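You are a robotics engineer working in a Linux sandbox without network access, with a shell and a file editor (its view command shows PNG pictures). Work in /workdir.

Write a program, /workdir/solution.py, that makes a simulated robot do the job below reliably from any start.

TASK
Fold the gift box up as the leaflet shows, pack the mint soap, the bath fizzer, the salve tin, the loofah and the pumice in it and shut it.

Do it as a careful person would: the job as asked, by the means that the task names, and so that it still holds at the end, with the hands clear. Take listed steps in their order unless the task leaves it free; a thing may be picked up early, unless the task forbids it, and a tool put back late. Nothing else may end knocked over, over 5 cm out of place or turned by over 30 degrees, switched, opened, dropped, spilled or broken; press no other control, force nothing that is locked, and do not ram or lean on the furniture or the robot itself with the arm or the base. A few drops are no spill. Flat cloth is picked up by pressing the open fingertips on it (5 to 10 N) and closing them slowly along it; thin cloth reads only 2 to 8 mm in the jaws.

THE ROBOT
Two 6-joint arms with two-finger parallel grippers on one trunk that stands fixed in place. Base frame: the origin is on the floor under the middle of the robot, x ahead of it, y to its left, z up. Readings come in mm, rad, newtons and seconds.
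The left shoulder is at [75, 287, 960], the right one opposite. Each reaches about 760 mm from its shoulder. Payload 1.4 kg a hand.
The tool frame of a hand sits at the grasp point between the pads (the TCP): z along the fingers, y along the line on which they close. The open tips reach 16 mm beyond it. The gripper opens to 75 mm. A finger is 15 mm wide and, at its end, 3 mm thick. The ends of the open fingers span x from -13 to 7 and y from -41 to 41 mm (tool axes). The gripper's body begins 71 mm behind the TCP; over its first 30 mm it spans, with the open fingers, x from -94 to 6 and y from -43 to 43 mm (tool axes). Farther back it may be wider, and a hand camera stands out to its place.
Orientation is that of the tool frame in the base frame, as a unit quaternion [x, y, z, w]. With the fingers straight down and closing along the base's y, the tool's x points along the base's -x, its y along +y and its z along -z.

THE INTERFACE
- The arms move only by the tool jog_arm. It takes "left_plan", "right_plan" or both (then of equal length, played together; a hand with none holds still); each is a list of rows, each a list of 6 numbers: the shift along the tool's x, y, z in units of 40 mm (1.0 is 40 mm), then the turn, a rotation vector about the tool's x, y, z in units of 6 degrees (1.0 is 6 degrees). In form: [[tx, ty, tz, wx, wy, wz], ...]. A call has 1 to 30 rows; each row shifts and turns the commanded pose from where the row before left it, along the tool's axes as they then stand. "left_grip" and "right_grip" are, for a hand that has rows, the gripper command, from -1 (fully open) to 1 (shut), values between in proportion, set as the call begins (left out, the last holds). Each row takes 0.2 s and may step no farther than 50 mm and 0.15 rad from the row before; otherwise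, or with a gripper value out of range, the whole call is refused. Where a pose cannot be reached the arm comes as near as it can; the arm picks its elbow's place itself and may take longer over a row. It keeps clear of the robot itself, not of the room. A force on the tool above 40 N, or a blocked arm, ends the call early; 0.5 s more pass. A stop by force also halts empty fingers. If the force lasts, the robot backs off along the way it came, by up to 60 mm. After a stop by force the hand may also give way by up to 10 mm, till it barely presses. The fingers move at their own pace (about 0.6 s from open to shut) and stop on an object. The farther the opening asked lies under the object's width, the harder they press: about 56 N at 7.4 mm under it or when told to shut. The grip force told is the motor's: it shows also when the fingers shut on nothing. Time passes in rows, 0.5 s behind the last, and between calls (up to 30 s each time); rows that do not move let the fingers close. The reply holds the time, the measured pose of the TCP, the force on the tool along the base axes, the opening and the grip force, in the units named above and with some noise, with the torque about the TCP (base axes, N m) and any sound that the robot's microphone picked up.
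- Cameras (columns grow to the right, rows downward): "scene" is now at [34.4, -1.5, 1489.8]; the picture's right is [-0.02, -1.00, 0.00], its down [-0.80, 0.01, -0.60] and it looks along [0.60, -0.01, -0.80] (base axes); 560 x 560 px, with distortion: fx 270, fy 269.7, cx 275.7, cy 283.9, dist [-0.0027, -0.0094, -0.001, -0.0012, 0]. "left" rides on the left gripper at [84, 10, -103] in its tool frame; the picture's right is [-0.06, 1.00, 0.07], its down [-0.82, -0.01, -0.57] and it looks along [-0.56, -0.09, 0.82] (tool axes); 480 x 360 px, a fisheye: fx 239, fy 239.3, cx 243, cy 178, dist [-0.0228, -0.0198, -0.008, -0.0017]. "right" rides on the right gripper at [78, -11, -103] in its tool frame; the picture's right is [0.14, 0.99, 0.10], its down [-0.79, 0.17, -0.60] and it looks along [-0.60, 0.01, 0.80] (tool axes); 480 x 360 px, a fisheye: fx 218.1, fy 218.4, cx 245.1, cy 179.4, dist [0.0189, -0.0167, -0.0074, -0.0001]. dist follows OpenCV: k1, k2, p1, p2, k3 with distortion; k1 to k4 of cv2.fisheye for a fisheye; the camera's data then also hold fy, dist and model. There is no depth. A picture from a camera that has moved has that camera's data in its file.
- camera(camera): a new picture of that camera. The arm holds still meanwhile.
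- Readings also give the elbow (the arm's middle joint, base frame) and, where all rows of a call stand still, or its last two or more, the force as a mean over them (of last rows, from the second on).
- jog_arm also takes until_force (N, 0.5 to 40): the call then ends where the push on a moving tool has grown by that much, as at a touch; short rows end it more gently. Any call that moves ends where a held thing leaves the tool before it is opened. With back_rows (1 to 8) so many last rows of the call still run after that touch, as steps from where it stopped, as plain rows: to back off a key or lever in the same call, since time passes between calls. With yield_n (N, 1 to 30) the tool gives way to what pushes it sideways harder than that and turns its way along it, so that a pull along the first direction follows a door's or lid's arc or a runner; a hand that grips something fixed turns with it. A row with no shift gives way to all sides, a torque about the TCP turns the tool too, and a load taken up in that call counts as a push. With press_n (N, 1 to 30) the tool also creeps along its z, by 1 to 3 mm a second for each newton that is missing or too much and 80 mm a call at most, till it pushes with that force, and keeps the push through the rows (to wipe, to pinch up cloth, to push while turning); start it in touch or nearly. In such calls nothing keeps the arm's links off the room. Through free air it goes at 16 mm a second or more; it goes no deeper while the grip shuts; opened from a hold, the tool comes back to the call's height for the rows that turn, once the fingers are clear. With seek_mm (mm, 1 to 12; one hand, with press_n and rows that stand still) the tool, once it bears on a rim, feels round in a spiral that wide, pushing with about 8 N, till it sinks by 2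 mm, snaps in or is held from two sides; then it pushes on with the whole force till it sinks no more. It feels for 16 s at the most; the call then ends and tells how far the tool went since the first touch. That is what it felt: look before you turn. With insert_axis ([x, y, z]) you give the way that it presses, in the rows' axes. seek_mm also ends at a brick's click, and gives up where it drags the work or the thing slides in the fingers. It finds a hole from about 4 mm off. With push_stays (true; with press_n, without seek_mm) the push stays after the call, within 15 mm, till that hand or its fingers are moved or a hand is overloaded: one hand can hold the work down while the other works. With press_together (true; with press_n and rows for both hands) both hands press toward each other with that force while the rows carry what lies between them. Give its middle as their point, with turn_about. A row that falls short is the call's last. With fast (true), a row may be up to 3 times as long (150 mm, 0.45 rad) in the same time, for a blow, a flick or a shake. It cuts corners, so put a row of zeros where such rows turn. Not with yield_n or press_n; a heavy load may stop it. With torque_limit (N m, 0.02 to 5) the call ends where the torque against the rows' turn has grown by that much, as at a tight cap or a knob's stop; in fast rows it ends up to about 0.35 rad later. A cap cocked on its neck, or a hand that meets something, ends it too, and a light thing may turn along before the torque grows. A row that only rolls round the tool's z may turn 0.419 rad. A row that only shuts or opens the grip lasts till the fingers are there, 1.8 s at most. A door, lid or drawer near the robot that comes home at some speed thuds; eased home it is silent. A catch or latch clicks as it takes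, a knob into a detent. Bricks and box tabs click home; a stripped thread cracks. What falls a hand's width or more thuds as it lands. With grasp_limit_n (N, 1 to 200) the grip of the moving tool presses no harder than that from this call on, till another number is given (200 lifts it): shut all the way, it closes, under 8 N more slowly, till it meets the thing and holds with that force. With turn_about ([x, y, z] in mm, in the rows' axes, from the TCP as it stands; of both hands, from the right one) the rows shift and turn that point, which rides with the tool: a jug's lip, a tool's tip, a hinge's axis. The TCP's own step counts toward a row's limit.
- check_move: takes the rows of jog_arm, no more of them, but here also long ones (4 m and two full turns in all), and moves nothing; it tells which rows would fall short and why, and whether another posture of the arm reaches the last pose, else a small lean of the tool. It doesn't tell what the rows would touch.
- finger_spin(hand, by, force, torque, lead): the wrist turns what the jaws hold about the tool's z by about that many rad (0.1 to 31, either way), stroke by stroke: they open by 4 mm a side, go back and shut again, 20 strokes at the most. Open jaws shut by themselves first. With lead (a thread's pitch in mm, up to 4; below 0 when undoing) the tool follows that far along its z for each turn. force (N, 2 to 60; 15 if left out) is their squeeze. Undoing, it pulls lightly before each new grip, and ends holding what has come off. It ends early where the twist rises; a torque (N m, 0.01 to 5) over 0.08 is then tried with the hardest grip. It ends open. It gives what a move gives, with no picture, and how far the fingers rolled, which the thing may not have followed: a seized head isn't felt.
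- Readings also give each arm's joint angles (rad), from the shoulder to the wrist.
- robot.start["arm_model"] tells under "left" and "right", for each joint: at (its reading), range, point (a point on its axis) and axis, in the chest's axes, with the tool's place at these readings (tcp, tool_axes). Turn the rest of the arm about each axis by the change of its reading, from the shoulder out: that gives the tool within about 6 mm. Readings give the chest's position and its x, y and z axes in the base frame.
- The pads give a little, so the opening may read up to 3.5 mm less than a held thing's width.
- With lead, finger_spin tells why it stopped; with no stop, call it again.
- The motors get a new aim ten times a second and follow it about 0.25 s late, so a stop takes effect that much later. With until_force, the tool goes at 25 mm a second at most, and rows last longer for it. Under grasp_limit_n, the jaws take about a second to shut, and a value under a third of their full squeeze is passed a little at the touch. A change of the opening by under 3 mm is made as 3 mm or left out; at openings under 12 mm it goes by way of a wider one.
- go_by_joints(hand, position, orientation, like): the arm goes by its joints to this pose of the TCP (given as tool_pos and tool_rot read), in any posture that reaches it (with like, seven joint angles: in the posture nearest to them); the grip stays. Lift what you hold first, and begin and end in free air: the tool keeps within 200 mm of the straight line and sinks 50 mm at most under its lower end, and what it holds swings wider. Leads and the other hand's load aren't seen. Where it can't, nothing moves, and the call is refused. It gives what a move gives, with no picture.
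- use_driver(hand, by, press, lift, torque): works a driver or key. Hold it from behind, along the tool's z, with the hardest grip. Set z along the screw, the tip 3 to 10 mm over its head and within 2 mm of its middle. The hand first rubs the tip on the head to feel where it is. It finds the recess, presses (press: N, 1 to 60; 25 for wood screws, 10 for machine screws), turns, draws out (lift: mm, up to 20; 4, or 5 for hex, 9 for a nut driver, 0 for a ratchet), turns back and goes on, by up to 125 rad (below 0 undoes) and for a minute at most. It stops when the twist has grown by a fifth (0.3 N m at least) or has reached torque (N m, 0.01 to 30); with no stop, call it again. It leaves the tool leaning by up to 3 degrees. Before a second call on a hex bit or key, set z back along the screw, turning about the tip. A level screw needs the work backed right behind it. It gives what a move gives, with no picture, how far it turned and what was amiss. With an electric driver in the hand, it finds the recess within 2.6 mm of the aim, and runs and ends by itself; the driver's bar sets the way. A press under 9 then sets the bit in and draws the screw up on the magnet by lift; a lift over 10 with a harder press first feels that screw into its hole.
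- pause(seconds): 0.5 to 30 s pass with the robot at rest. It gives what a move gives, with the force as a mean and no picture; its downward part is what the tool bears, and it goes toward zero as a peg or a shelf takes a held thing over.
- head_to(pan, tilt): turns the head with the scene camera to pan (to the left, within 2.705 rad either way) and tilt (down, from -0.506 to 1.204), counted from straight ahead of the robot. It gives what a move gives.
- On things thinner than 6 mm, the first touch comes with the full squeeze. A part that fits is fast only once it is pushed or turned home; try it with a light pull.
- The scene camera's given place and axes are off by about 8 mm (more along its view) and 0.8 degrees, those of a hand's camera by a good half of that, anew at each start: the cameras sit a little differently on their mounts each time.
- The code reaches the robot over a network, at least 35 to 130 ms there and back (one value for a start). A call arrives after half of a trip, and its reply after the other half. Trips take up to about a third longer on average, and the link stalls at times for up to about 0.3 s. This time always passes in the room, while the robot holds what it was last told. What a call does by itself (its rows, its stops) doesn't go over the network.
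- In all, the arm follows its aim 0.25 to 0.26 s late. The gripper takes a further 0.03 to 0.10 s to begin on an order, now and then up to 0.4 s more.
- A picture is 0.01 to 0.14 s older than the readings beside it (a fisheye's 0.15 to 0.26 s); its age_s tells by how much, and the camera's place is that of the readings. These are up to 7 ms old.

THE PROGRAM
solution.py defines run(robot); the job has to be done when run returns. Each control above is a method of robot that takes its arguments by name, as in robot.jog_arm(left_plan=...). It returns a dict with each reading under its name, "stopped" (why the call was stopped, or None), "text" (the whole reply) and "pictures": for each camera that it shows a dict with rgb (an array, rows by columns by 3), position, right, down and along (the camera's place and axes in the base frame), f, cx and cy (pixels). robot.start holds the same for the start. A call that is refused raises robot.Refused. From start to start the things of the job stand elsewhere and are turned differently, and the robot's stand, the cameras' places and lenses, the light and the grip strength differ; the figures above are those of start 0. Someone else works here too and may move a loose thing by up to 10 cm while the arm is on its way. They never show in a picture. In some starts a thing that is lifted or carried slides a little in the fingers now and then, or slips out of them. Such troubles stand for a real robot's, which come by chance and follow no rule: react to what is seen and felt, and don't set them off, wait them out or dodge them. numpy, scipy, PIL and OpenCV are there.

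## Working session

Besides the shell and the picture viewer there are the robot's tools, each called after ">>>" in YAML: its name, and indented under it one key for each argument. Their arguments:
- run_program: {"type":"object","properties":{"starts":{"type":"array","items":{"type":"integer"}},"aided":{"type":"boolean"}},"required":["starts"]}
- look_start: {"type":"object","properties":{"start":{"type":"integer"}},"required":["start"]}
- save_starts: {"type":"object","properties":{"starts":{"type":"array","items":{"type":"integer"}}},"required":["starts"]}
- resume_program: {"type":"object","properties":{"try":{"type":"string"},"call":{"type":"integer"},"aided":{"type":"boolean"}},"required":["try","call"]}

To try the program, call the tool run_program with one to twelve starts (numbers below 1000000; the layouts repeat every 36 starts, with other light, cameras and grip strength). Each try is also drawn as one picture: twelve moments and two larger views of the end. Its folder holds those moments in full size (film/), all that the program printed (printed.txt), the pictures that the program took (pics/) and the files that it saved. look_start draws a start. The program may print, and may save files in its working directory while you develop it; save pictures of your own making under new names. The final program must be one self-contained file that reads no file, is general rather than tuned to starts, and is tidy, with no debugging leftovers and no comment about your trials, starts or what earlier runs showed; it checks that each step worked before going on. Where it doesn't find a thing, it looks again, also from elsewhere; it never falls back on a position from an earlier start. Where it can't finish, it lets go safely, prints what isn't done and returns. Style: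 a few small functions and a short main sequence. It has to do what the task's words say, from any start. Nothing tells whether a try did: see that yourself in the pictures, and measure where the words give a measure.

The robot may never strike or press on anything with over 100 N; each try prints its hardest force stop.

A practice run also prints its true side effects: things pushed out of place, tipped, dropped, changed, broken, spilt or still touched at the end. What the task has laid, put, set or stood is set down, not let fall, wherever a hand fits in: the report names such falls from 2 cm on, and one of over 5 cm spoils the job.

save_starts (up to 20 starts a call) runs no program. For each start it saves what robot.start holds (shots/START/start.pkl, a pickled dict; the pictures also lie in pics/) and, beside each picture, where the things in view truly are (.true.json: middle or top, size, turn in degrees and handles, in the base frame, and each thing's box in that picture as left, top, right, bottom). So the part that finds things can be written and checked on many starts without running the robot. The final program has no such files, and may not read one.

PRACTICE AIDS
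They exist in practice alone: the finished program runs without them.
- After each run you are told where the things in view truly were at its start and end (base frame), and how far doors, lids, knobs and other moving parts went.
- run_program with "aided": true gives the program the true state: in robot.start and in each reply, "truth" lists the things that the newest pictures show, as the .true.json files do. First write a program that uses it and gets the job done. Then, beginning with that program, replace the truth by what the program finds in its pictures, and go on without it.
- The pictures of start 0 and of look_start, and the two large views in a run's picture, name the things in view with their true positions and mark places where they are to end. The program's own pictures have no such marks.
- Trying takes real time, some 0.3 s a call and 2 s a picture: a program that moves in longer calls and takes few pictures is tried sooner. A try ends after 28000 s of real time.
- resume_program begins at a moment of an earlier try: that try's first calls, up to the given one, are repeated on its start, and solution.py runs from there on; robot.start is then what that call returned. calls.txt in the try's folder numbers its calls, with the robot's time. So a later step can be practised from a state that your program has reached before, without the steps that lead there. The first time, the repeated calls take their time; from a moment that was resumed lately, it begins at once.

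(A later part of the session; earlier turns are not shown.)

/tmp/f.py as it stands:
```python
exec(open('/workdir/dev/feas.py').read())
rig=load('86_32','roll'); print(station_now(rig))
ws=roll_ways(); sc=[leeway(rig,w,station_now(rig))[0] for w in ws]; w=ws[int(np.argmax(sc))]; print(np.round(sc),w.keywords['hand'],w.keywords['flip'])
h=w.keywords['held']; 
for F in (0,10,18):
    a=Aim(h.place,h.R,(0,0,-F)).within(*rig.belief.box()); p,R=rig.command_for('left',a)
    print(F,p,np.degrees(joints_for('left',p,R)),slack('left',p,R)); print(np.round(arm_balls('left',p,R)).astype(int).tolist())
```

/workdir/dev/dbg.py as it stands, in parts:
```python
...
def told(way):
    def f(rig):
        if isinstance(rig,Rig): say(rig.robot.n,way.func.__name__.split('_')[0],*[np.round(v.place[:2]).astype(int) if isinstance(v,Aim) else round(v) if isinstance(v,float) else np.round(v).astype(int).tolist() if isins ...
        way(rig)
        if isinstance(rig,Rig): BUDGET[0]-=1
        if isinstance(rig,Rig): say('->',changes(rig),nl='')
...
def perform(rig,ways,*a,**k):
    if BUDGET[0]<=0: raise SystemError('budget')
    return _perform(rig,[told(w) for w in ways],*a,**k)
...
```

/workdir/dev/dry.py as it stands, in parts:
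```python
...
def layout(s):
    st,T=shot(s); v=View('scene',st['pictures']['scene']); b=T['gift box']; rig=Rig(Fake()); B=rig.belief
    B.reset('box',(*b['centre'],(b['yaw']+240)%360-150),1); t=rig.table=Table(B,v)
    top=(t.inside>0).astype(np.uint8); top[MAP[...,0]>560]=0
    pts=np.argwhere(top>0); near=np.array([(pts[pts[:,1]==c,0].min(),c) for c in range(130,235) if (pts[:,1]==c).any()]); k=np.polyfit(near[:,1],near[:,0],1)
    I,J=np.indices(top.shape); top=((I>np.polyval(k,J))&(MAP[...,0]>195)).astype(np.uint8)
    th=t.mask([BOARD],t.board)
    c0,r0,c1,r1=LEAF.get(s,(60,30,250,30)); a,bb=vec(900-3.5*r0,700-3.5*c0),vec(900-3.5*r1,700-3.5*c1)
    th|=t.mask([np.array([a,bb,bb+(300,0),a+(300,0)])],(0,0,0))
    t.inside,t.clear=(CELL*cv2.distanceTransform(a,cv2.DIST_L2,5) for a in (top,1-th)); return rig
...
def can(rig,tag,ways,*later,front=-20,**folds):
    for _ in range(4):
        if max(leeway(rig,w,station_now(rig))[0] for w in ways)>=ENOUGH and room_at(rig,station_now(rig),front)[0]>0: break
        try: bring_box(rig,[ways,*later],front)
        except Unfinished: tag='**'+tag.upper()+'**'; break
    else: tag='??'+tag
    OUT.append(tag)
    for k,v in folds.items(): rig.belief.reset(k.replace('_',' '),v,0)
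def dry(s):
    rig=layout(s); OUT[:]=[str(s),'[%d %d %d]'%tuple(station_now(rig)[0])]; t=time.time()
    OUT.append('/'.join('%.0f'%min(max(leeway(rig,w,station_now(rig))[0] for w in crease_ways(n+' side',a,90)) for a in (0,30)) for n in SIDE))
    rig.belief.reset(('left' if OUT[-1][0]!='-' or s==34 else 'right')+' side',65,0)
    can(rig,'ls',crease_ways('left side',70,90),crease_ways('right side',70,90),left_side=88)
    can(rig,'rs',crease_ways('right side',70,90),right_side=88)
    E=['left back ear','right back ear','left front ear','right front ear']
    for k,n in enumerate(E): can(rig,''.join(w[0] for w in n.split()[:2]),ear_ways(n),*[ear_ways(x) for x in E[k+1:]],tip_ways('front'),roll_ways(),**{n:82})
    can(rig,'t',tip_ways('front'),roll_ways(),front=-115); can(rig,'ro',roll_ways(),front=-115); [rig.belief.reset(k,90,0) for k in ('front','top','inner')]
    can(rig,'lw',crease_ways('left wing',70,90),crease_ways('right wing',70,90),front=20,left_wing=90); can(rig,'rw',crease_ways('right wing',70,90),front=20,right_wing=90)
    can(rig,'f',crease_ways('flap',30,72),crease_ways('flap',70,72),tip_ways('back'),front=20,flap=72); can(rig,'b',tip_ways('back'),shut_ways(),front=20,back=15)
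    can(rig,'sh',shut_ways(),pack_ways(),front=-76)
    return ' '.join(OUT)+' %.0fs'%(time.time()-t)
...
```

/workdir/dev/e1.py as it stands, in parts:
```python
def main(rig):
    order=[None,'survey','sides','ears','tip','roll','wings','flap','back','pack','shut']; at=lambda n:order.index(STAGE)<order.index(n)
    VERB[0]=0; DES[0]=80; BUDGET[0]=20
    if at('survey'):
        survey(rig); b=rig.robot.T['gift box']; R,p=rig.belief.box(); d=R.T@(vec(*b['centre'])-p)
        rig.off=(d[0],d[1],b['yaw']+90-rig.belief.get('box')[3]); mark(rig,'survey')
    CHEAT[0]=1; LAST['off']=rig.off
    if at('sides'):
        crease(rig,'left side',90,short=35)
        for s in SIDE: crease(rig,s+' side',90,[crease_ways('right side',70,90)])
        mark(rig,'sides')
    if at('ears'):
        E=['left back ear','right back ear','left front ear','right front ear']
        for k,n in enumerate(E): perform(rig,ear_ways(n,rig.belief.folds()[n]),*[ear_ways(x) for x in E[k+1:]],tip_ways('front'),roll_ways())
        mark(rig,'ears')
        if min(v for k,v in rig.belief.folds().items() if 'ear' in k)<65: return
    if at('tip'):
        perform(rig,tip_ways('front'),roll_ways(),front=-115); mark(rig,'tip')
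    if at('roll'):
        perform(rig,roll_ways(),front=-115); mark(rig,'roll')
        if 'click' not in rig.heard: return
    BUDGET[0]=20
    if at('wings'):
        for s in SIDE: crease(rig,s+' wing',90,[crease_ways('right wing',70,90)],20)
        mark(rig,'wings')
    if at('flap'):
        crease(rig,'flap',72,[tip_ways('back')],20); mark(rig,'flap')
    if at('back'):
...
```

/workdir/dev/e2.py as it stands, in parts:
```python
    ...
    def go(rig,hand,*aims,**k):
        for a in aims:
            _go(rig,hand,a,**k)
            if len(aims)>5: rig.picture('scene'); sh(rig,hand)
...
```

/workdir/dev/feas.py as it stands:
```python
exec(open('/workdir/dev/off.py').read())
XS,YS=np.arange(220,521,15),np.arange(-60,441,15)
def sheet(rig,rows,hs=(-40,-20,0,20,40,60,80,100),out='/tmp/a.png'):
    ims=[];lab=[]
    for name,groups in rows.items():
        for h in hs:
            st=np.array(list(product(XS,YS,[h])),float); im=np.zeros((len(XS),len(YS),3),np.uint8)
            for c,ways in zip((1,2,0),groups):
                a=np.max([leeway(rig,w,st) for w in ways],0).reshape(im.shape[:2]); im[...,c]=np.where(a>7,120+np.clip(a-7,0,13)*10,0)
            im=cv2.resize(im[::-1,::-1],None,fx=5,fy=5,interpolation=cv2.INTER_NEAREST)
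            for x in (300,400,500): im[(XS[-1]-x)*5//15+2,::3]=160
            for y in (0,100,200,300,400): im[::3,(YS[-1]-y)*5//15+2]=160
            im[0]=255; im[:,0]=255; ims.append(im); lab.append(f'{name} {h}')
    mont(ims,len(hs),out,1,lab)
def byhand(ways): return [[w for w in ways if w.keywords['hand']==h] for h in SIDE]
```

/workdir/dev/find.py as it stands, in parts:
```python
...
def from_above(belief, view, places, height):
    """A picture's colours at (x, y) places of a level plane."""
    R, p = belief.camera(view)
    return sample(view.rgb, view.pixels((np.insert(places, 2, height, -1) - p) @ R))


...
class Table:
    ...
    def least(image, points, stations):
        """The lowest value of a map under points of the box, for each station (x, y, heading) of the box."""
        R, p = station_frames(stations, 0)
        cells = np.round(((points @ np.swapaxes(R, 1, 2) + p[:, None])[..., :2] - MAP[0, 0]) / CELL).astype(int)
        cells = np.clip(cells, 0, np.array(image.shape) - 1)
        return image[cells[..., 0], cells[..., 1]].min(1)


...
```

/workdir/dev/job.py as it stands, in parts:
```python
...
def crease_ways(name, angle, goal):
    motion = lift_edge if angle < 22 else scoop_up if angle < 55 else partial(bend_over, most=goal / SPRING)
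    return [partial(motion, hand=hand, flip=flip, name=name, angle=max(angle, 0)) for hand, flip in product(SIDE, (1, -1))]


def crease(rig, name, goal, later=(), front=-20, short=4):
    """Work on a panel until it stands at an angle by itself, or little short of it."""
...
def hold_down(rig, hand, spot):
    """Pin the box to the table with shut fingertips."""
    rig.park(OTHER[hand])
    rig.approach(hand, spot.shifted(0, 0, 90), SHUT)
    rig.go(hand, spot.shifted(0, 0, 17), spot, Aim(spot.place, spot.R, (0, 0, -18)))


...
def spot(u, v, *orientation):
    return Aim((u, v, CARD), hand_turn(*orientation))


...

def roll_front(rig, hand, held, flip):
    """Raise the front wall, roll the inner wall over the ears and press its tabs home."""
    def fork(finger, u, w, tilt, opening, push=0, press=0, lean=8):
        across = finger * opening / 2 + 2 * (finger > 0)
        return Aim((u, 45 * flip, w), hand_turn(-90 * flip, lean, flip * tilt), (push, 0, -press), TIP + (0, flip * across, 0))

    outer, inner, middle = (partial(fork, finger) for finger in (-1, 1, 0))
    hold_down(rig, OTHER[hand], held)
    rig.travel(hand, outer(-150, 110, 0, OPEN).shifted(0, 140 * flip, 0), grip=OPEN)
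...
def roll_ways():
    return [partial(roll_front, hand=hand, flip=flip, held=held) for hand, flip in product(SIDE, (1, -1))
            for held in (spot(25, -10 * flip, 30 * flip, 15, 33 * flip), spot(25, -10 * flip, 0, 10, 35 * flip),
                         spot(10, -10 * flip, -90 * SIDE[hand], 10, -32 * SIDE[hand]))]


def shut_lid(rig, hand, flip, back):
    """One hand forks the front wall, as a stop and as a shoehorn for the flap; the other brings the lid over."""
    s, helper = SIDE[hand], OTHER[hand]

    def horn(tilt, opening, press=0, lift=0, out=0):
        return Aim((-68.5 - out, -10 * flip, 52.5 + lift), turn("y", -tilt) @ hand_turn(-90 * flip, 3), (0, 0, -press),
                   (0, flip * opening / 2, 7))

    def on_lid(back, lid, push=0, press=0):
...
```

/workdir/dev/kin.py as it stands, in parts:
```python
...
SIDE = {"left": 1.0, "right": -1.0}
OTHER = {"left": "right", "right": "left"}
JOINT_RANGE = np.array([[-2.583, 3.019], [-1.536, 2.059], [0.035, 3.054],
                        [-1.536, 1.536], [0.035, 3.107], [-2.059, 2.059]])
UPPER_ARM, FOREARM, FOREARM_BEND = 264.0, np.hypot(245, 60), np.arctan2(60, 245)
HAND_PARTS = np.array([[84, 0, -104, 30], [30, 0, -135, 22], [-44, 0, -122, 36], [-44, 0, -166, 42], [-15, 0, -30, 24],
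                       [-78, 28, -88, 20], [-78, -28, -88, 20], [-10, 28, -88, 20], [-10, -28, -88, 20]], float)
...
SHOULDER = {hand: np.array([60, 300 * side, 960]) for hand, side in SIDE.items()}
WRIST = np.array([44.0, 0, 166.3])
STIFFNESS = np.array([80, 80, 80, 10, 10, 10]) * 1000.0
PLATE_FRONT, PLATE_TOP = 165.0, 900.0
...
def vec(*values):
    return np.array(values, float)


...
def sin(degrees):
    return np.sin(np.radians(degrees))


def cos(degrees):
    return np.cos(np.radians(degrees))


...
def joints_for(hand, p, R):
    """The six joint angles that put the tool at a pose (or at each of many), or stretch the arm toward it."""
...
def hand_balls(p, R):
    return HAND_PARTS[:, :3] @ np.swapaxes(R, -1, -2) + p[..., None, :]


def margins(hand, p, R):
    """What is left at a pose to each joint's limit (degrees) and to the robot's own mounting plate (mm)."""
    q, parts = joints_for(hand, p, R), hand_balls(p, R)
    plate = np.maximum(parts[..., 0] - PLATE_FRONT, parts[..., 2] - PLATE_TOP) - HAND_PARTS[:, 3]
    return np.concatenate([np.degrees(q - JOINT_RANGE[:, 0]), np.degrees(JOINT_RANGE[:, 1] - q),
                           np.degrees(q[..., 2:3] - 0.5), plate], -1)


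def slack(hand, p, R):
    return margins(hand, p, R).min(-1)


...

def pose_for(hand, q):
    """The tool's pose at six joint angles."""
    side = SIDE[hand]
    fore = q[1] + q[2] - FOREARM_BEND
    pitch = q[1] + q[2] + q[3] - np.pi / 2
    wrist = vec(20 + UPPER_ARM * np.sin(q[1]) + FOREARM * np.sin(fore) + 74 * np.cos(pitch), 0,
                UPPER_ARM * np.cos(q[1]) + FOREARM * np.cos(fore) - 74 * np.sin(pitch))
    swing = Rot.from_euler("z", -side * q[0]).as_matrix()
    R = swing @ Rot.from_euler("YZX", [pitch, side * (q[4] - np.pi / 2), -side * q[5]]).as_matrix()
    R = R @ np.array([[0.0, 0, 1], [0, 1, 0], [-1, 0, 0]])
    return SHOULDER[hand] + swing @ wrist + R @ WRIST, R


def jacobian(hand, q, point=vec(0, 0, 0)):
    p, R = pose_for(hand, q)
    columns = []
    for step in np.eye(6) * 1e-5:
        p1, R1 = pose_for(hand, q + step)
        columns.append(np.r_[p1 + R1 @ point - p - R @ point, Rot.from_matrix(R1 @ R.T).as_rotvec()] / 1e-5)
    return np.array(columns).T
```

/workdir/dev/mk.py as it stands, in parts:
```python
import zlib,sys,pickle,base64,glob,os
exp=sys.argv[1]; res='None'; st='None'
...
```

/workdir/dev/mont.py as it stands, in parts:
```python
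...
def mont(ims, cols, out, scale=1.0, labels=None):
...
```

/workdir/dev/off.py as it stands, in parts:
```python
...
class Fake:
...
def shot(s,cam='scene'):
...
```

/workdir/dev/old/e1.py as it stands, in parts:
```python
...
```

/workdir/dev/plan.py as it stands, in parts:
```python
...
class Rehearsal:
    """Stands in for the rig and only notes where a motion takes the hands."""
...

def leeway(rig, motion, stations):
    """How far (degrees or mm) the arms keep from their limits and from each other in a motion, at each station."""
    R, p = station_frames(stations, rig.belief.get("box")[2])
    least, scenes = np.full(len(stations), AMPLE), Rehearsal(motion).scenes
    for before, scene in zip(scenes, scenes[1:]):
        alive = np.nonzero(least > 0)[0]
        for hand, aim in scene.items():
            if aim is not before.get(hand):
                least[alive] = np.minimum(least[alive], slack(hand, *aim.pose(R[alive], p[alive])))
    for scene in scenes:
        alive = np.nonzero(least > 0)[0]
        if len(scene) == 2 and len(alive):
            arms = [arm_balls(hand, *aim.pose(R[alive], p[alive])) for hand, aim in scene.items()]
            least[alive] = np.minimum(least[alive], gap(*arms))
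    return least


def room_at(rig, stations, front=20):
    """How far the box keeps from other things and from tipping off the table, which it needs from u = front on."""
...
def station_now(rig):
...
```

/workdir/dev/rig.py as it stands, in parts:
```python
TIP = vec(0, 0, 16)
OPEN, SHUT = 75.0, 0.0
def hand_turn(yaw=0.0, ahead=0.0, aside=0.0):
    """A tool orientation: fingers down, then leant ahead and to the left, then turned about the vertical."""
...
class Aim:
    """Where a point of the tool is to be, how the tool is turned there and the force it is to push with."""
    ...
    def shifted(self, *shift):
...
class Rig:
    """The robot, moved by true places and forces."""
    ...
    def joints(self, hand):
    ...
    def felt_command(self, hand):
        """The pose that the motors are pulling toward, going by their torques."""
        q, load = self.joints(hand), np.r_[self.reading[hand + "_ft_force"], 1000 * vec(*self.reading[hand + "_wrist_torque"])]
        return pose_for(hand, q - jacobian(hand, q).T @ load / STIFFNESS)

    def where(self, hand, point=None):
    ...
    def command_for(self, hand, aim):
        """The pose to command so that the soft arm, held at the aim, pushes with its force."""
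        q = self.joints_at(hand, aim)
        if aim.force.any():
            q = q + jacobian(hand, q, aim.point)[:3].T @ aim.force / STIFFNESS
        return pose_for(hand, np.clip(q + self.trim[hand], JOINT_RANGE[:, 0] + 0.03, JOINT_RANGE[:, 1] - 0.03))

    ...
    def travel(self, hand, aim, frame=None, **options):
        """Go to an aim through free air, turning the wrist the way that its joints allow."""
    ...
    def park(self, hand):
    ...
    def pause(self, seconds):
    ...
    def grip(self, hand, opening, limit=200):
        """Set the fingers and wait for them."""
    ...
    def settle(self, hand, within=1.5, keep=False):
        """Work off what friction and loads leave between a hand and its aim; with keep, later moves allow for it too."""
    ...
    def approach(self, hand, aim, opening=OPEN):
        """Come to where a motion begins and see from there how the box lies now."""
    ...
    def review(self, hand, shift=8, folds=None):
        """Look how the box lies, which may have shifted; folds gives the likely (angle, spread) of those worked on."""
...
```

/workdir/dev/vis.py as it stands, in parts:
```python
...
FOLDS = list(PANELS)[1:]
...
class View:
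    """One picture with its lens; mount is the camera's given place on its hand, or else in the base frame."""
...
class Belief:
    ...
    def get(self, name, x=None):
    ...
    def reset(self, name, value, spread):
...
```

```bash
cd /workdir && python3 - <<'E'
s=open('dev/kin.py').read()
a=s.index('def pose_for')
s=s[:a]+'''def pose_for(hand, q):
    """The tool's pose at six joint angles, or at each of many sets."""
    side, q = SIDE[hand], q.T
    fore, pitch, swing = q[1] + q[2] - FOREARM_BEND, q[1] + q[2] + q[3] - np.pi / 2, -side * q[0]
    out = 20 + UPPER_ARM * np.sin(q[1]) + FOREARM * np.sin(fore) + 74 * np.cos(pitch)
    up = UPPER_ARM * np.cos(q[1]) + FOREARM * np.cos(fore) - 74 * np.sin(pitch)
    R = Rot.from_euler("ZYZ", vec(swing, pitch, side * (q[4] - np.pi / 2)).T)
    R = (R * Rot.from_euler("XY", vec(-side * q[5], 0 * pitch + np.pi / 2).T)).as_matrix()
    return SHOULDER[hand] + vec(out * np.cos(swing), out * np.sin(swing), up).T + R @ WRIST, R


def flexed(hand, q, force, point=vec(0, 0, 0), torque=vec(0, 0, 0)):
    """The joint angles to ask of the soft arm so that, held at q, a point of its tool pushes with a force."""
    (p, R), work = pose_for(hand, q), []
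    for step in np.eye(6) * 1e-5:
        p1, R1 = pose_for(hand, q + step)
        swing = Rot.from_matrix(R1 @ np.swapaxes(R, -1, -2)).as_rotvec()
        work.append(((p1 - p + (R1 - R) @ point) * force + swing * torque).sum(-1))
    return q + np.transpose(work) / 1e-5 / STIFFNESS
'''
s=s.replace('''def margins(hand, p, R):
    """What is left at a pose to each joint's limit (degrees) and to the robot's own mounting plate (mm)."""
    q, parts = joints_for(hand, p, R), hand_balls(p, R)
    plate = np.maximum(parts[..., 0] - PLATE_FRONT, parts[..., 2] - PLATE_TOP) - HAND_PARTS[:, 3]
    return np.concatenate([np.degrees(q - JOINT_RANGE[:, 0]), np.degrees(JOINT_RANGE[:, 1] - q),
                           np.degrees(q[..., 2:3] - 0.5), plate], -1)
''','''def off_plate(p, R):
    """How far the hand's parts keep from the robot's own mounting plate."""
    parts = hand_balls(p, R)
    return np.maximum(parts[..., 0] - PLATE_FRONT, parts[..., 2] - PLATE_TOP) - HAND_PARTS[:, 3]


def margins(hand, p, R):
    """What is left at a pose to each joint's limit (degrees) and to the plate (mm)."""
    q = joints_for(hand, p, R)
    return np.concatenate([np.degrees(q - JOINT_RANGE[:, 0]), np.degrees(JOINT_RANGE[:, 1] - q),
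                           np.degrees(q[..., 2:3] - 0.5), off_plate(p, R)], -1)
''')
open('dev/kin.py','w').write(s)
s=open('dev/rig.py').read()
s=s.replace('''        q, load = self.joints(hand), np.r_[self.reading[hand + "_ft_force"], 1000 * vec(*self.reading[hand + "_wrist_torque"])]
        return pose_for(hand, q - jacobian(hand, q).T @ load / STIFFNESS)
''','''        force, torque = (-vec(*self.reading[hand + key]) for key in ("_ft_force", "_wrist_torque"))
        return pose_for(hand, flexed(hand, self.joints(hand), force, torque=1000 * torque))
''')
s=s.replace("q = q + jacobian(hand, q, aim.point)[:3].T @ aim.force / STIFFNESS","q = flexed(hand, q, aim.force, aim.point)")
open('dev/rig.py','w').write(s)
s=open('dev/plan.py').read()
s=s.replace('''            if aim is not before.get(hand):
                least[alive] = np.minimum(least[alive], slack(hand, *aim.pose(R[alive], p[alive])))
''','''            if aim is not before.get(hand) and len(alive):
                least[alive] = np.minimum(least[alive], aim_slack(hand, aim, R[alive], p[alive]))
''')
s=s.replace('''def leeway(''','''def aim_slack(hand, aim, R, p):
    """The slack at an aim in each of many frames; the pose that a hard push commands must clear the plate too."""
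    pose = aim.pose(R, p)
    if np.linalg.norm(aim.force) < 10:
        return slack(hand, *pose)
    command = pose_for(hand, flexed(hand, joints_for(hand, *pose), R @ aim.force, aim.point))
    return np.minimum(slack(hand, *pose), off_plate(*command).min(-1) + 4)


def leeway(''')
open('dev/plan.py','w').write(s)
E
python3 /tmp/f.py | grep -v "^\[\[1"; grep -n jacobian dev/*.py
cat > /tmp/g.py <<'E'
exec(open('/workdir/dev/dry.py').read().split("if __name__")[0])
XS,YS=np.arange(220,521,15),np.arange(-60,441,15)
ims=[];lab=[];hs=(-40,-20,0,20,40,60,80,100)
for s in (5,7,22,12,32):
    rig=layout(s)
    for k in FOLDS:
        if 'side' in k or 'ear' in k: rig.belief.reset(k,85,0)
    for h in hs:
        st=np.array(list(product(XS,YS,[h])),float); im=np.zeros((len(XS),len(YS),3),np.uint8)
        im[...,1]=200*(room_at(rig,st,-115)>3).reshape(im.shape[:2]); im[...,2]=200*(room_at(rig,st,-76)>3).reshape(im.shape[:2])
        im=cv2.resize(im[::-1,::-1],None,fx=5,fy=5,interpolation=cv2.INTER_NEAREST)
        for x in (300,400,500): im[(XS[-1]-x)*5//15+2,::3]=160
        for y in (0,100,200,300,400): im[::3,(YS[-1]-y)*5//15+2]=160
        im[0]=255; im[:,0]=255; ims.append(im); lab.append(f'{s} {h}')
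mont(ims,len(hs),'/tmp/a.png',1,lab)
E
python3 /tmp/g.py
```

```text
[[336.4 194.1  50.3]]
[ -66.  -39. -123.  -92.  -68. -125.   -4.  -26.  -18.   -7.   -8.  -16.] right 1
0 [363.4 197.8 758.1] [ 16.6  60.9  74.4  81.5 101.1  92.7] 6.548994878418471
[[300, 228, 1088], [341, 216, 1062], [383, 204, 1035], [424, 191, 1009], [465, 179, 982], [506, 167, 956], [515, 164, 864], [386, 84, 824], [421, 123, 859], [441, 195, 862], [463, 179, 896], [384, 201, 784], [414, 243, 858], [458, 233, 825], [390, 181, 846], [434, 171, 812]]
10 [385.1 192.6 724.8] [ 16.6  63.   74.9  72.6 101.5  94.2] 15.432759928110169
[[305, 227, 1080], [345, 215, 1051], [385, 203, 1023], [425, 191, 995], [465, 179, 967], [505, 167, 938], [523, 162, 848], [402, 80, 795], [432, 120, 833], [450, 193, 837], [469, 178, 874], [402, 196, 753], [423, 240, 829], [471, 230, 802], [401, 178, 815], [449, 167, 787]]
18 [403.2 188.1 700.3] [ 16.6  64.7  75.2  65.5 101.8  95.4] 22.53977196786361
[[308, 226, 1073], [347, 214, 1043], [386, 203, 1013], [425, 191, 984], [464, 179, 954], [503, 168, 924], [529, 160, 836], [415, 77, 773], [441, 118, 813], [457, 191, 818], [473, 177, 857], [418, 193, 730], [430, 238, 807], [480, 228, 784], [411, 174, 792], [461, 165, 769]]
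```

View /tmp/a.png

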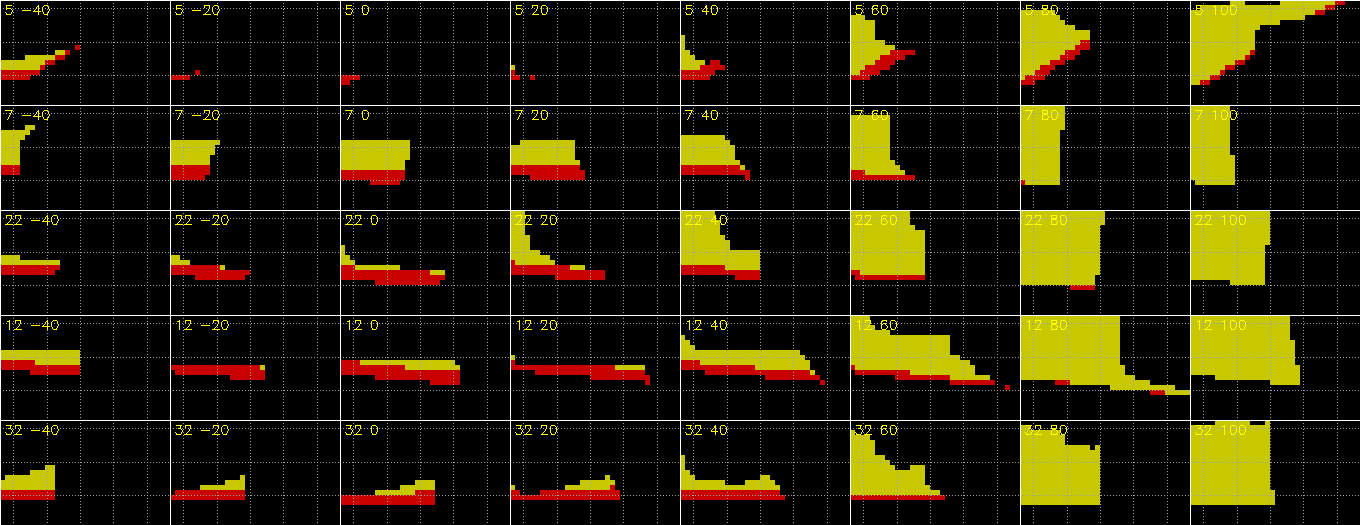

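```bash
cd /workdir && cat > /tmp/g2.py <<'E'
exec(open('/workdir/dev/dry.py').read().split("if __name__")[0])
ims=[];lab=[]
for s in (5,7,22,12,32,23):
    st,T=shot(s); v=View('scene',st['pictures']['scene']); rig=layout(s)
    G=np.stack(np.meshgrid(np.arange(900,100,-3.),np.arange(800,-450,-3.),indexing='ij'),-1)
    im=from_above(rig.belief,v,G,rig.belief.get('box')[2])[...,::-1].astype(np.uint8).copy()
    for x in (300,400,500): im[(900-x)//3,::4]=255
    for y in (0,100,200,300,400): im[::4,(800-y)//3]=255
    ims.append(im); lab.append(f'{s} {np.round(station_now(rig)[0]).astype(int)}')
mont(ims,3,'/tmp/a.png',1,lab)
E
python3 /tmp/g2.py
```

```text
(no output)
```

View /tmp/a.png

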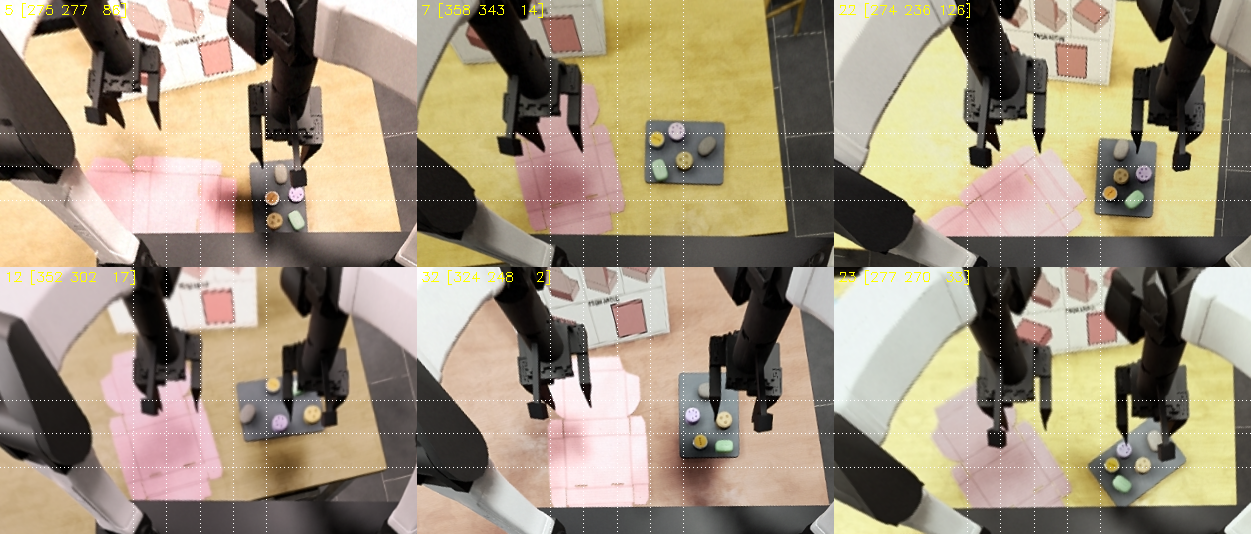

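```bash
cd /workdir && cat > /tmp/g3.py <<'E'
exec(open('/workdir/dev/dry.py').read().split("if __name__")[0])
import pickle
ST=np.array(list(product(range(240,481,8),range(20,401,10),range(-50,121,5))),float)
def only(hand,way,upto=None):
    def f(rig):
        sc=Rehearsal(way).scenes; al=[s[hand] for b,s in zip(sc,sc[1:]) if hand in s and s[hand] is not b.get(hand)]
        rig.go(hand,*al[upto] if upto else al)
    return f
for s in (5,7,22,32,12,23):
    rig=layout(s)
    for k in FOLDS:
        if 'side' in k or 'ear' in k: rig.belief.reset(k,85,0)
    for fr in (-76,):
        st=ST[room_at(rig,ST,fr)>0]
        for w in roll_ways()[::3]:
            h=w.keywords['hand']; o=[]
            for up in (None,slice(1,-5)):
                l=leeway(rig,only(h,w,up),st); o+=[(l>4).sum(),st[l.argmax()],round(l.max())]
            if o[3]: print(s,fr,h,w.keywords['flip'],*o,'| near',st[l>4][np.argmin(np.linalg.norm(st[l>4][:,:2]-(60,-300),axis=1))])
E
python3 /tmp/g3.py
```

```text
5 -76 left 1 2711 [312. 290. 120.] 20 3139 [312. 290. 120.] 20 | near [336. 250. 120.]
5 -76 left -1 7 [424. 150. -50.] 15 7 [424. 150. -50.] 15 | near [424. 150. -50.]
5 -76 right 1 0 [480. 180.  90.] 0 48 [472.  90. 105.] 20 | near [480.  50. 105.]
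7 -76 left 1 2179 [312. 300. 120.] 20 2755 [312. 300. 120.] 20 | near [392. 230.   0.]
7 -76 left -1 360 [408. 390. -15.] 20 679 [408. 390. -15.] 20 | near [400. 230.  -5.]
7 -76 right -1 0 [336. 350.  25.] 0 2 [312. 230.  55.] 4 | near [312. 230.  55.]
22 -76 left 1 4129 [320. 290. 120.] 20 4749 [320. 270. 115.] 20 | near [336. 210. 100.]
22 -76 left -1 6 [416. 400. -50.] 7 87 [416. 400.  15.] 19 | near [376. 350.  15.]
22 -76 right 1 0 [392. 220. 110.] 0 62 [320. 220. 115.] 19 | near [336. 210. 100.]
22 -76 right -1 1 [312. 220.  60.] 6 62 [368. 200.  35.] 18 | near [296. 220.  75.]
32 -76 left 1 3121 [312. 280. 120.] 20 3690 [312. 280. 120.] 20 | near [296. 200. 120.]
32 -76 left -1 1 [416. 300. -50.] 7 1 [416. 300. -50.] 7 | near [416. 300. -50.]
32 -76 right 1 0 [360. 350. 115.] 0 103 [320. 210. 115.] 20 | near [296. 200. 120.]
32 -76 right -1 45 [336. 180.  50.] 16 197 [304. 200.  65.] 20 | near [288. 160.  65.]
12 -76 left 1 4566 [344. 250. 110.] 20 5450 [344. 230. 105.] 20 | near [384.  50.  10.]
12 -76 left -1 166 [432. 220. -45.] 20 248 [432. 220. -45.] 20 | near [384. 210. -10.]
12 -76 right 1 49 [416. 120.  60.] 16 1109 [328. 100. 115.] 20 | near [328. 100. 110.]
12 -76 right -1 681 [352. 150.  45.] 20 1451 [328.  70.  55.] 20 | near [320.  20.  55.]
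23 -76 left 1 3309 [368. 220. 100.] 20 4179 [352. 210. 100.] 20 | near [328.  20. -50.]
23 -76 left -1 1 [384. 400.   5.] 4 60 [432. 400.  15.] 20 | near [376. 380.  15.]
23 -76 right 1 568 [408.  20.  80.] 20 3205 [312.  20. 120.] 20 | near [304.  20. 115.]
23 -76 right -1 374 [352. 150.  45.] 20 1157 [304. 170.  65.] 20 | near [312.  20.  60.]
```

```bash
cd /workdir && grep -A6 " roll " runs/085_start17/log.txt runs/081*/log.txt | cut -c1-200 | head -30; grep -B6 -A3 "~~" runs/055*/log.txt | cut -c1-200 | head -30; sed -i "s|th=t.mask(\[BOARD\],t.board)|tb=T['treats board']; t.board=vec(*tb['centre'][:2],tb['yaw']+90*(tb['size'][0]<tb['size'][1])); th=t.mask([BOARD],t.board)|" dev/dry.py; python3 /tmp/g3.py 2>&1 | head -5
```

```text
runs/085_start17/log.txt:263 roll left ( front=86 ) 
runs/085_start17/log.txt-  !! 283 stopped stopped in row 1 (left hand): the held thing left the tool; the commanded pose is now the measured one 
runs/085_start17/log.txt-  ~~ 291 heard click, click -> front=90 inner=98 lfe=90 ls=90 rfe=90 rs=90 top=80 
runs/085_start17/log.txt:== mark roll 297 t=442 
runs/085_start17/log.txt-297 carry left left [388  70  -8] > [240 229 -20] 
runs/085_start17/log.txt-310 lift left left wing -> lw=8 
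runs/085_start17/log.txt-323 lift left left wing -> lw=19 
runs/085_start17/log.txt-340 lift left left wing -> lw=29 
runs/085_start17/log.txt-353 scoop left left wing ( lw=118 ) -> lw=65 
runs/085_start17/log.txt-373 bend left left wing ( lw=152 ) -> lw=91 
--
runs/081_start27/log.txt:== mark roll 296 t=418
215  l [-72  45   8] [-66  42  12] F [ 1 -2  3] w26 L [ 2 -8] | [ 2 -2 -1] -0.6 front=90 inner=59 lbe=87 lfe=90 ls=90 rbe=87 rfe=90 rs=90 top=97
216  l [-72  45   8] [-74  44  12] F [ 2 -2  3] w9 L [ 1 -8] | [ 3 -2 -1] -0.6 inner=109 top=71
== mark pinched 219 t=372
222  l [-72  45   8] [-74  44  12] F [-2  0  6] w9 L [ 1 -8] | [ 3 -1  0] -0.6 inner=108 top=72
  ~~ 223 heard click, click
223  l [-73  45  11] [-73  40  11] F [-3  4 11] w9 L [ 0 19] | [ 5 -9 -1] -0.6 inner=100 top=80
224  l [-73 -76  53] [-72 -79  62] F [ 0  1 16] w9 L [ 0 22] | [ 5 -9  3] -0.6 tilt2 
   tip [-73.1  40.6  16. ]
5 -76 left 1 2502 [312. 290. 120.] 20 2890 [312. 290. 120.] 20 | near [328. 260. 120.]
5 -76 left -1 2 [416. 190. -50.] 7 2 [416. 190. -50.] 7 | near [416. 190. -50.]
Traceback (most recent call last):
  File "/tmp/g3.py", line 10, in <module>
    rig=layout(s)
```

```bash
cd /workdir && cp dev/job.py dev/old/job_086.py && python3 - <<'E'
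s=open('dev/job.py').read()
a=s.index('def roll_front'); b=s.index('def shut_lid')
s=s[:a]+'''def roll_front(rig, hand, held, flip, lean):
    """Raise the front wall, roll the inner wall over the ears and pinch it, while the other hand presses its tabs home."""
    def fork(finger, u, w, tilt, opening, push=0, press=0):
        across = finger * opening / 2 + 2 * (finger > 0)
        return Aim((u, 45 * flip, w), hand_turn(-90 * flip, lean, flip * tilt), (push, 0, -press), TIP + (0, flip * across, 0))

    outer, inner, middle = (partial(fork, finger) for finger in (-1, 1, 0))
    helper, top = OTHER[hand], Aim((-72, -65 * flip, 53), held.R)
    hold_down(rig, helper, held)
    rig.travel(hand, outer(-150, 110, 0, OPEN).shifted(0, 140 * flip, 0), grip=OPEN)
    rig.approach(hand, outer(-181, 110, 0, OPEN))
    rig.go(hand, outer(-181, 14, 2, OPEN))
    rig.go(hand, outer(-168, 22, 10, OPEN, 2), outer(-148, 42, 20, OPEN, 3), outer(-118, 56, 22, OPEN, 3), speed=80)
    rig.go(hand, outer(-98, 65, 15, 50, 2), outer(-80, 68, 12, 50, 2.5), grip=50)
    rig.pause(3)
    rig.go(hand, outer(-135, 52, 15, 50), outer(-160, 75, 5, 50), outer(-160, 115, 0, 50))
    rig.go(hand, inner(-155, 115, 0, 0), inner(-155, 62, 0, 0), grip=SHUT)
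    rig.go(hand, inner(-135, 68, 10, 0, 1), speed=80)
    rig.go(hand, inner(-105, 83, 18, 42, 2), inner(-75, 88, 25, 42, 3), inner(-55, 82, 30, 42, 6, 3),
           inner(-42, 68, 30, 42, 3, 6), inner(-40, 53, 20, 42, 0, 7), speed=80, grip=42)
    rig.go(hand, outer(-82, 30, 8, 42, 0, 8), outer(-81, 18, 3, 42, 0, 6), speed=80)
    rig.grip(hand, 27)
    rig.go(hand, outer(-80, 8, 0, 27, 1, 6))
    rig.go(hand, middle(-72, 8, 1, 0))
    rig.grip(hand, SHUT)
    rig.go(helper, held, held.shifted(0, -20 * flip, 70), top.shifted(0, 0, 18))
    rig.grip(hand, SHUT, 9)
    rig.settle(helper)
    rig.go(helper, top, Aim(top.place, top.R, (0, 0, -16)), speed=80)
    rig.go(helper, top, top.shifted(0, -40 * flip, 60))
    rig.grip(hand, 30)
    rig.park(helper)
    rig.go(hand, middle(-72, 110, 0, 0))
    rig.review(hand, 8, {name: (90, 1) for name in FOLDS if "front" in name or "side" in name or name in ("top", "inner")})


def roll_ways():
    return [partial(roll_front, hand=hand, flip=flip, lean=lean, held=spot(25, -10 * flip, yaw * flip, ahead, 34 * flip))
            for lean in (10, 22, 33) for hand, flip in SIDE.items() for yaw, ahead in ((30, 15), (0, 10), (60, 25), (0, -10), (-30, -5))]


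'''+s[b:]
open('dev/job.py','w').write(s)
s=open('dev/dry.py').read()
s=s.replace("tb=T['treats board']; t.board=vec(*tb['centre'][:2],tb['yaw']+90*(tb['size'][0]<tb['size'][1]));","tb=T.get('treats board'); t.board=vec(*tb['centre'][:2],tb['yaw']+90*(tb['size'][0]<tb['size'][1])) if tb else t.board;")
s=s.replace("can(rig,'ro',roll_ways(),front=-115)","can(rig,'ro',roll_ways(),front=-72)")
open('dev/dry.py','w').write(s)
E
cat > /tmp/f.py <<'E'
exec(open('/workdir/dev/feas.py').read())
rig=Rig(Fake()); rig.belief.reset('box',(390,150,740,0),1)
W=roll_ways()
sheet(rig,{str(l):byhand([w for w in W if w.keywords['lean']==l]) for l in (10,22,33)}|{f'h{k}':byhand(W[k::5]) for k in range(5)},hs=(-40,-20,0,20,40,60,80))
E
python3 /tmp/f.py
```

```text
(no output)
```

View /tmp/a.png

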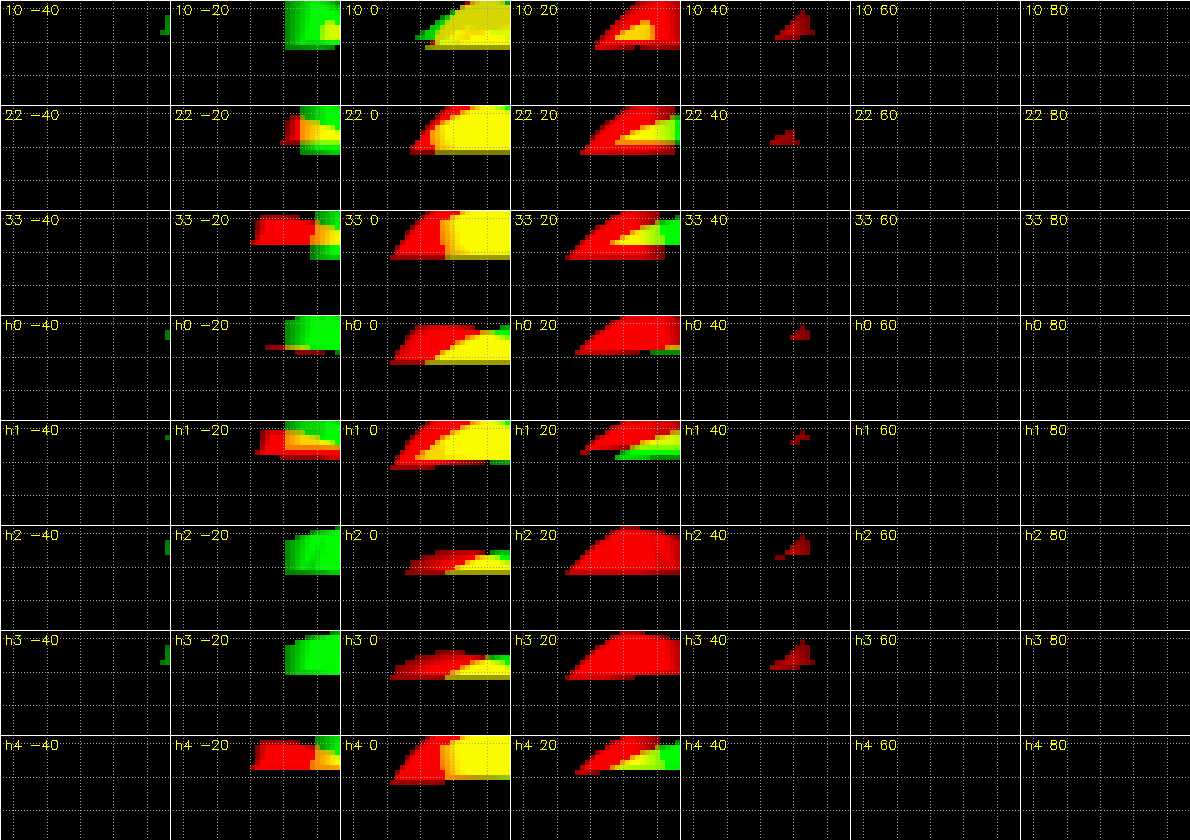

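```bash
cd /workdir && sed -i 's/for yaw, ahead in ((30, 15), (0, 10), (60, 25), (0, -10), (-30, -5))\]/for yaw, ahead in ((0, 10), (30, 15), (60, 25), (-30, -5))]/' dev/job.py && OMP_NUM_THREADS=1 python3 dev/dry.py 5 7 22 32 23 12 24
```

```text
5 [275 277 86] -46/20 [312 324 -30] ls [240 248 30] [300 267 40] rs lb [276 381 90] rb [240 248 30] [336 267 -30] lf **RF** [240 248 30] [348 400 50] t **RO** [240 381 20] lw rw [312 286 90] f b [432 172 90] sh 23s
7 [358 343 14] 20/20 ls rs [336 343 40] lb rb [408 324 0] lf [324 229 40] rf [396 267 10] t ro [252 305 0] lw rw [288 248 80] f b [336 229 90] sh 15s
22 [274 236 126] -14/20 [348 324 20] ls rs [336 343 40] lb rb [324 248 -20] lf [348 210 30] rf [372 229 40] t **RO** [240 305 10] lw rw [300 248 80] f b [336 210 90] sh 21s
32 [324 248 2] 20/20 ls rs lb [276 286 70] rb [324 248 -20] lf [336 172 40] rf t **RO** [252 286 0] lw rw [264 267 80] f b [336 115 90] sh 17s
23 [277 270 33] -3/7 [300 267 0] ls rs [336 343 40] lb rb [240 191 30] [336 210 -40] lf [240 172 20] [324 191 40] rf [348 229 40] t **RO** [240 305 10] lw rw [264 267 80] f b [336 210 90] sh 33s
12 [352 302 17] 20/20 ls rs [336 343 40] lb rb [372 267 -10] lf [360 210 30] rf [384 286 50] t [372 286 10] ro [252 286 0] lw rw [324 229 80] f b sh 16s
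24 [412 330 74] 20/10 [360 400 30] ls rs [336 343 40] lb rb [432 381 30] lf [348 210 30] rf [384 267 20] t ro [252 324 10] lw rw [288 248 80] f b [336 229 90] sh 18s
carries [11, 7, 8, 6, 10, 7, 8] time 33
```

```bash
cd /workdir && cat > /tmp/g4.py <<'E'
exec(open('/workdir/dev/dry.py').read().split("if __name__")[0])
ST=np.array(list(product(range(240,481,12),range(20,401,15),range(-50,121,5))),float)
def aims(hand,way):
    sc=Rehearsal(way).scenes; return [s[hand] for b,s in zip(sc,sc[1:]) if hand in s and s[hand] is not b.get(hand)]
best={}
for s in (5,22,32,23):
    rig=layout(s)
    for k in FOLDS:
        if 'side' in k or 'ear' in k: rig.belief.reset(k,85,0)
    st=ST[room_at(rig,ST,-72)>3]
    for lean in (0,10,22,33):
        A=aims('right',partial(roll_front,hand='right',flip=-1,lean=lean,held=spot(0,0)))
        l=leeway(rig,lambda r:r.go('right',*A[1:]),st); print(s,lean,(l>7).sum(),st[l.argmax()],round(l.max()),end=' | ')
        if l.max()>7: best[s,lean]=(st[l>7],A[1:])
    print()
rng=np.random.default_rng(0); res=[]
for k in range(250):
    o=(rng.integers(-10,9)*15,rng.integers(-2,4)*10,rng.integers(-4,5)*9)
    if np.hypot(*o[1:])>40: continue
    h=spot(25,10,*o); top=Aim((-72,65,53),h.R); row=[]
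    for s in (22,32,23):
        m=[0,0]
        for (s2,lean),(st,A) in best.items():
            if s2==s:
                def f(r): r.go('left',h.shifted(0,0,90),Aim(h.place,h.R,(0,0,-18))); r.go('right',*A)
                def g(r): r.go('right',A[-2]); r.go('left',Aim(top.place,h.R,(0,0,-16)))
                a,b=leeway(rig,f,st),leeway(rig,g,st); m=[max(m[0],a.max()),max(m[1],b.max())]
        row+=m
    res.append((o,np.round(row).astype(int)))
for c in (0,1):
    for o,r in sorted(res,key=lambda r:-r[1][c::2].sum())[:8]: print(c,[int(a) for a in o],r)
E
time python3 /tmp/g4.py
```

```text
5 0 0 [372. 275.  65.] 0 | 5 10 0 [360. 275.  65.] -1 | 5 22 0 [312. 320.  40.] 0 | 5 33 0 [312. 365.  40.] 0 | 
22 0 4 [300. 215.  70.] 9 | 22 10 2 [360. 200.  35.] 11 | 22 22 37 [360. 200.  35.] 20 | 22 33 84 [324. 215.  45.] 20 | 
32 0 42 [312. 170.  65.] 19 | 32 10 75 [312. 155.  60.] 20 | 32 22 131 [312. 140.  55.] 20 | 32 33 192 [312. 140.  50.] 20 | 
23 0 1 [276. 230.  80.] 9 | 23 10 5 [360. 200.  40.] 12 | 23 22 34 [348. 200.  40.] 20 | 23 33 75 [312. 200.  50.] 20 | 
0 [-30, 0, -36] [20  5 20 16 20  0]
0 [-15, 0, -18] [20  0 20  0 20  0]
0 [0, -10, -18] [20 18 20  8 20  3]
0 [-60, 20, -9] [20  0 20  0 20  0]
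0 [-45, 0, -9] [20  9 20  9 20  0]
0 [-45, 20, -18] [20  0 20  0 20  0]
0 [-15, -10, -18] [20 20 20 17 20  7]
0 [0, 0, -18] [20  0 20  0 20  0]
1 [-120, 30, 0] [17 20 17 20 17 20]
1 [30, -20, 0] [ 0 20  0 20  0 20]
1 [-105, 20, 0] [ 0 20  0 20  0 20]
1 [60, -20, 0] [ 0 20  0 20  0 20]
1 [-45, -10, -36] [20 20 20 20 20 20]
1 [-15, -20, -9] [20 20 20 20 20 20]
1 [-105, 20, -27] [20 20 20 20 20 20]
1 [0, -20, 9] [ 0 20  0 20  0 20]
real	0m41.249s
user	0m39.558s
sys	0m0.770s
```

```bash
cd /workdir && sed -i 's/for yaw, ahead in ((0, 10), (30, 15), (60, 25), (-30, -5))\]/for yaw, ahead in ((10, 10), (45, -10), (105, 20), (-30, -5))]/' dev/job.py && python3 - <<'E'
s=open('/workdir/dev/e1.py').read()
s=s.replace("""        crease(rig,'left side',90,short=35)
        for s in SIDE: crease(rig,s+' side',90,[crease_ways('right side',70,90)])
""","""        first=max(SIDE,key=lambda s:min(max(leeway(rig,w,station_now(rig))[0] for w in crease_ways(s+' side',a,90)) for a in (0,30)))
        crease(rig,first+' side',90,short=35)
        for s in (first,OTHER[first]): crease(rig,s+' side',90,[crease_ways(OTHER[first]+' side',70,90)])
""").replace("perform(rig,roll_ways(),front=-115); mark","VERB[0]=0; perform(rig,roll_ways(),front=-72); mark")
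s=s.replace("E=['left back ear','right back ear','left front ear','right front ear']","E=['right back ear','left back ear','left front ear','right front ear']")
open('/workdir/dev/e1.py','w').write(s)
s=open('/workdir/dev/dbg.py').read()
s=s.replace("if k in('hand','name','side','yaw')]","if k in('hand','name','side','yaw','lean')]")
open('/workdir/dev/dbg.py','w').write(s)
E
python3 dev/mk.py e1
```

```text
(no output)
```

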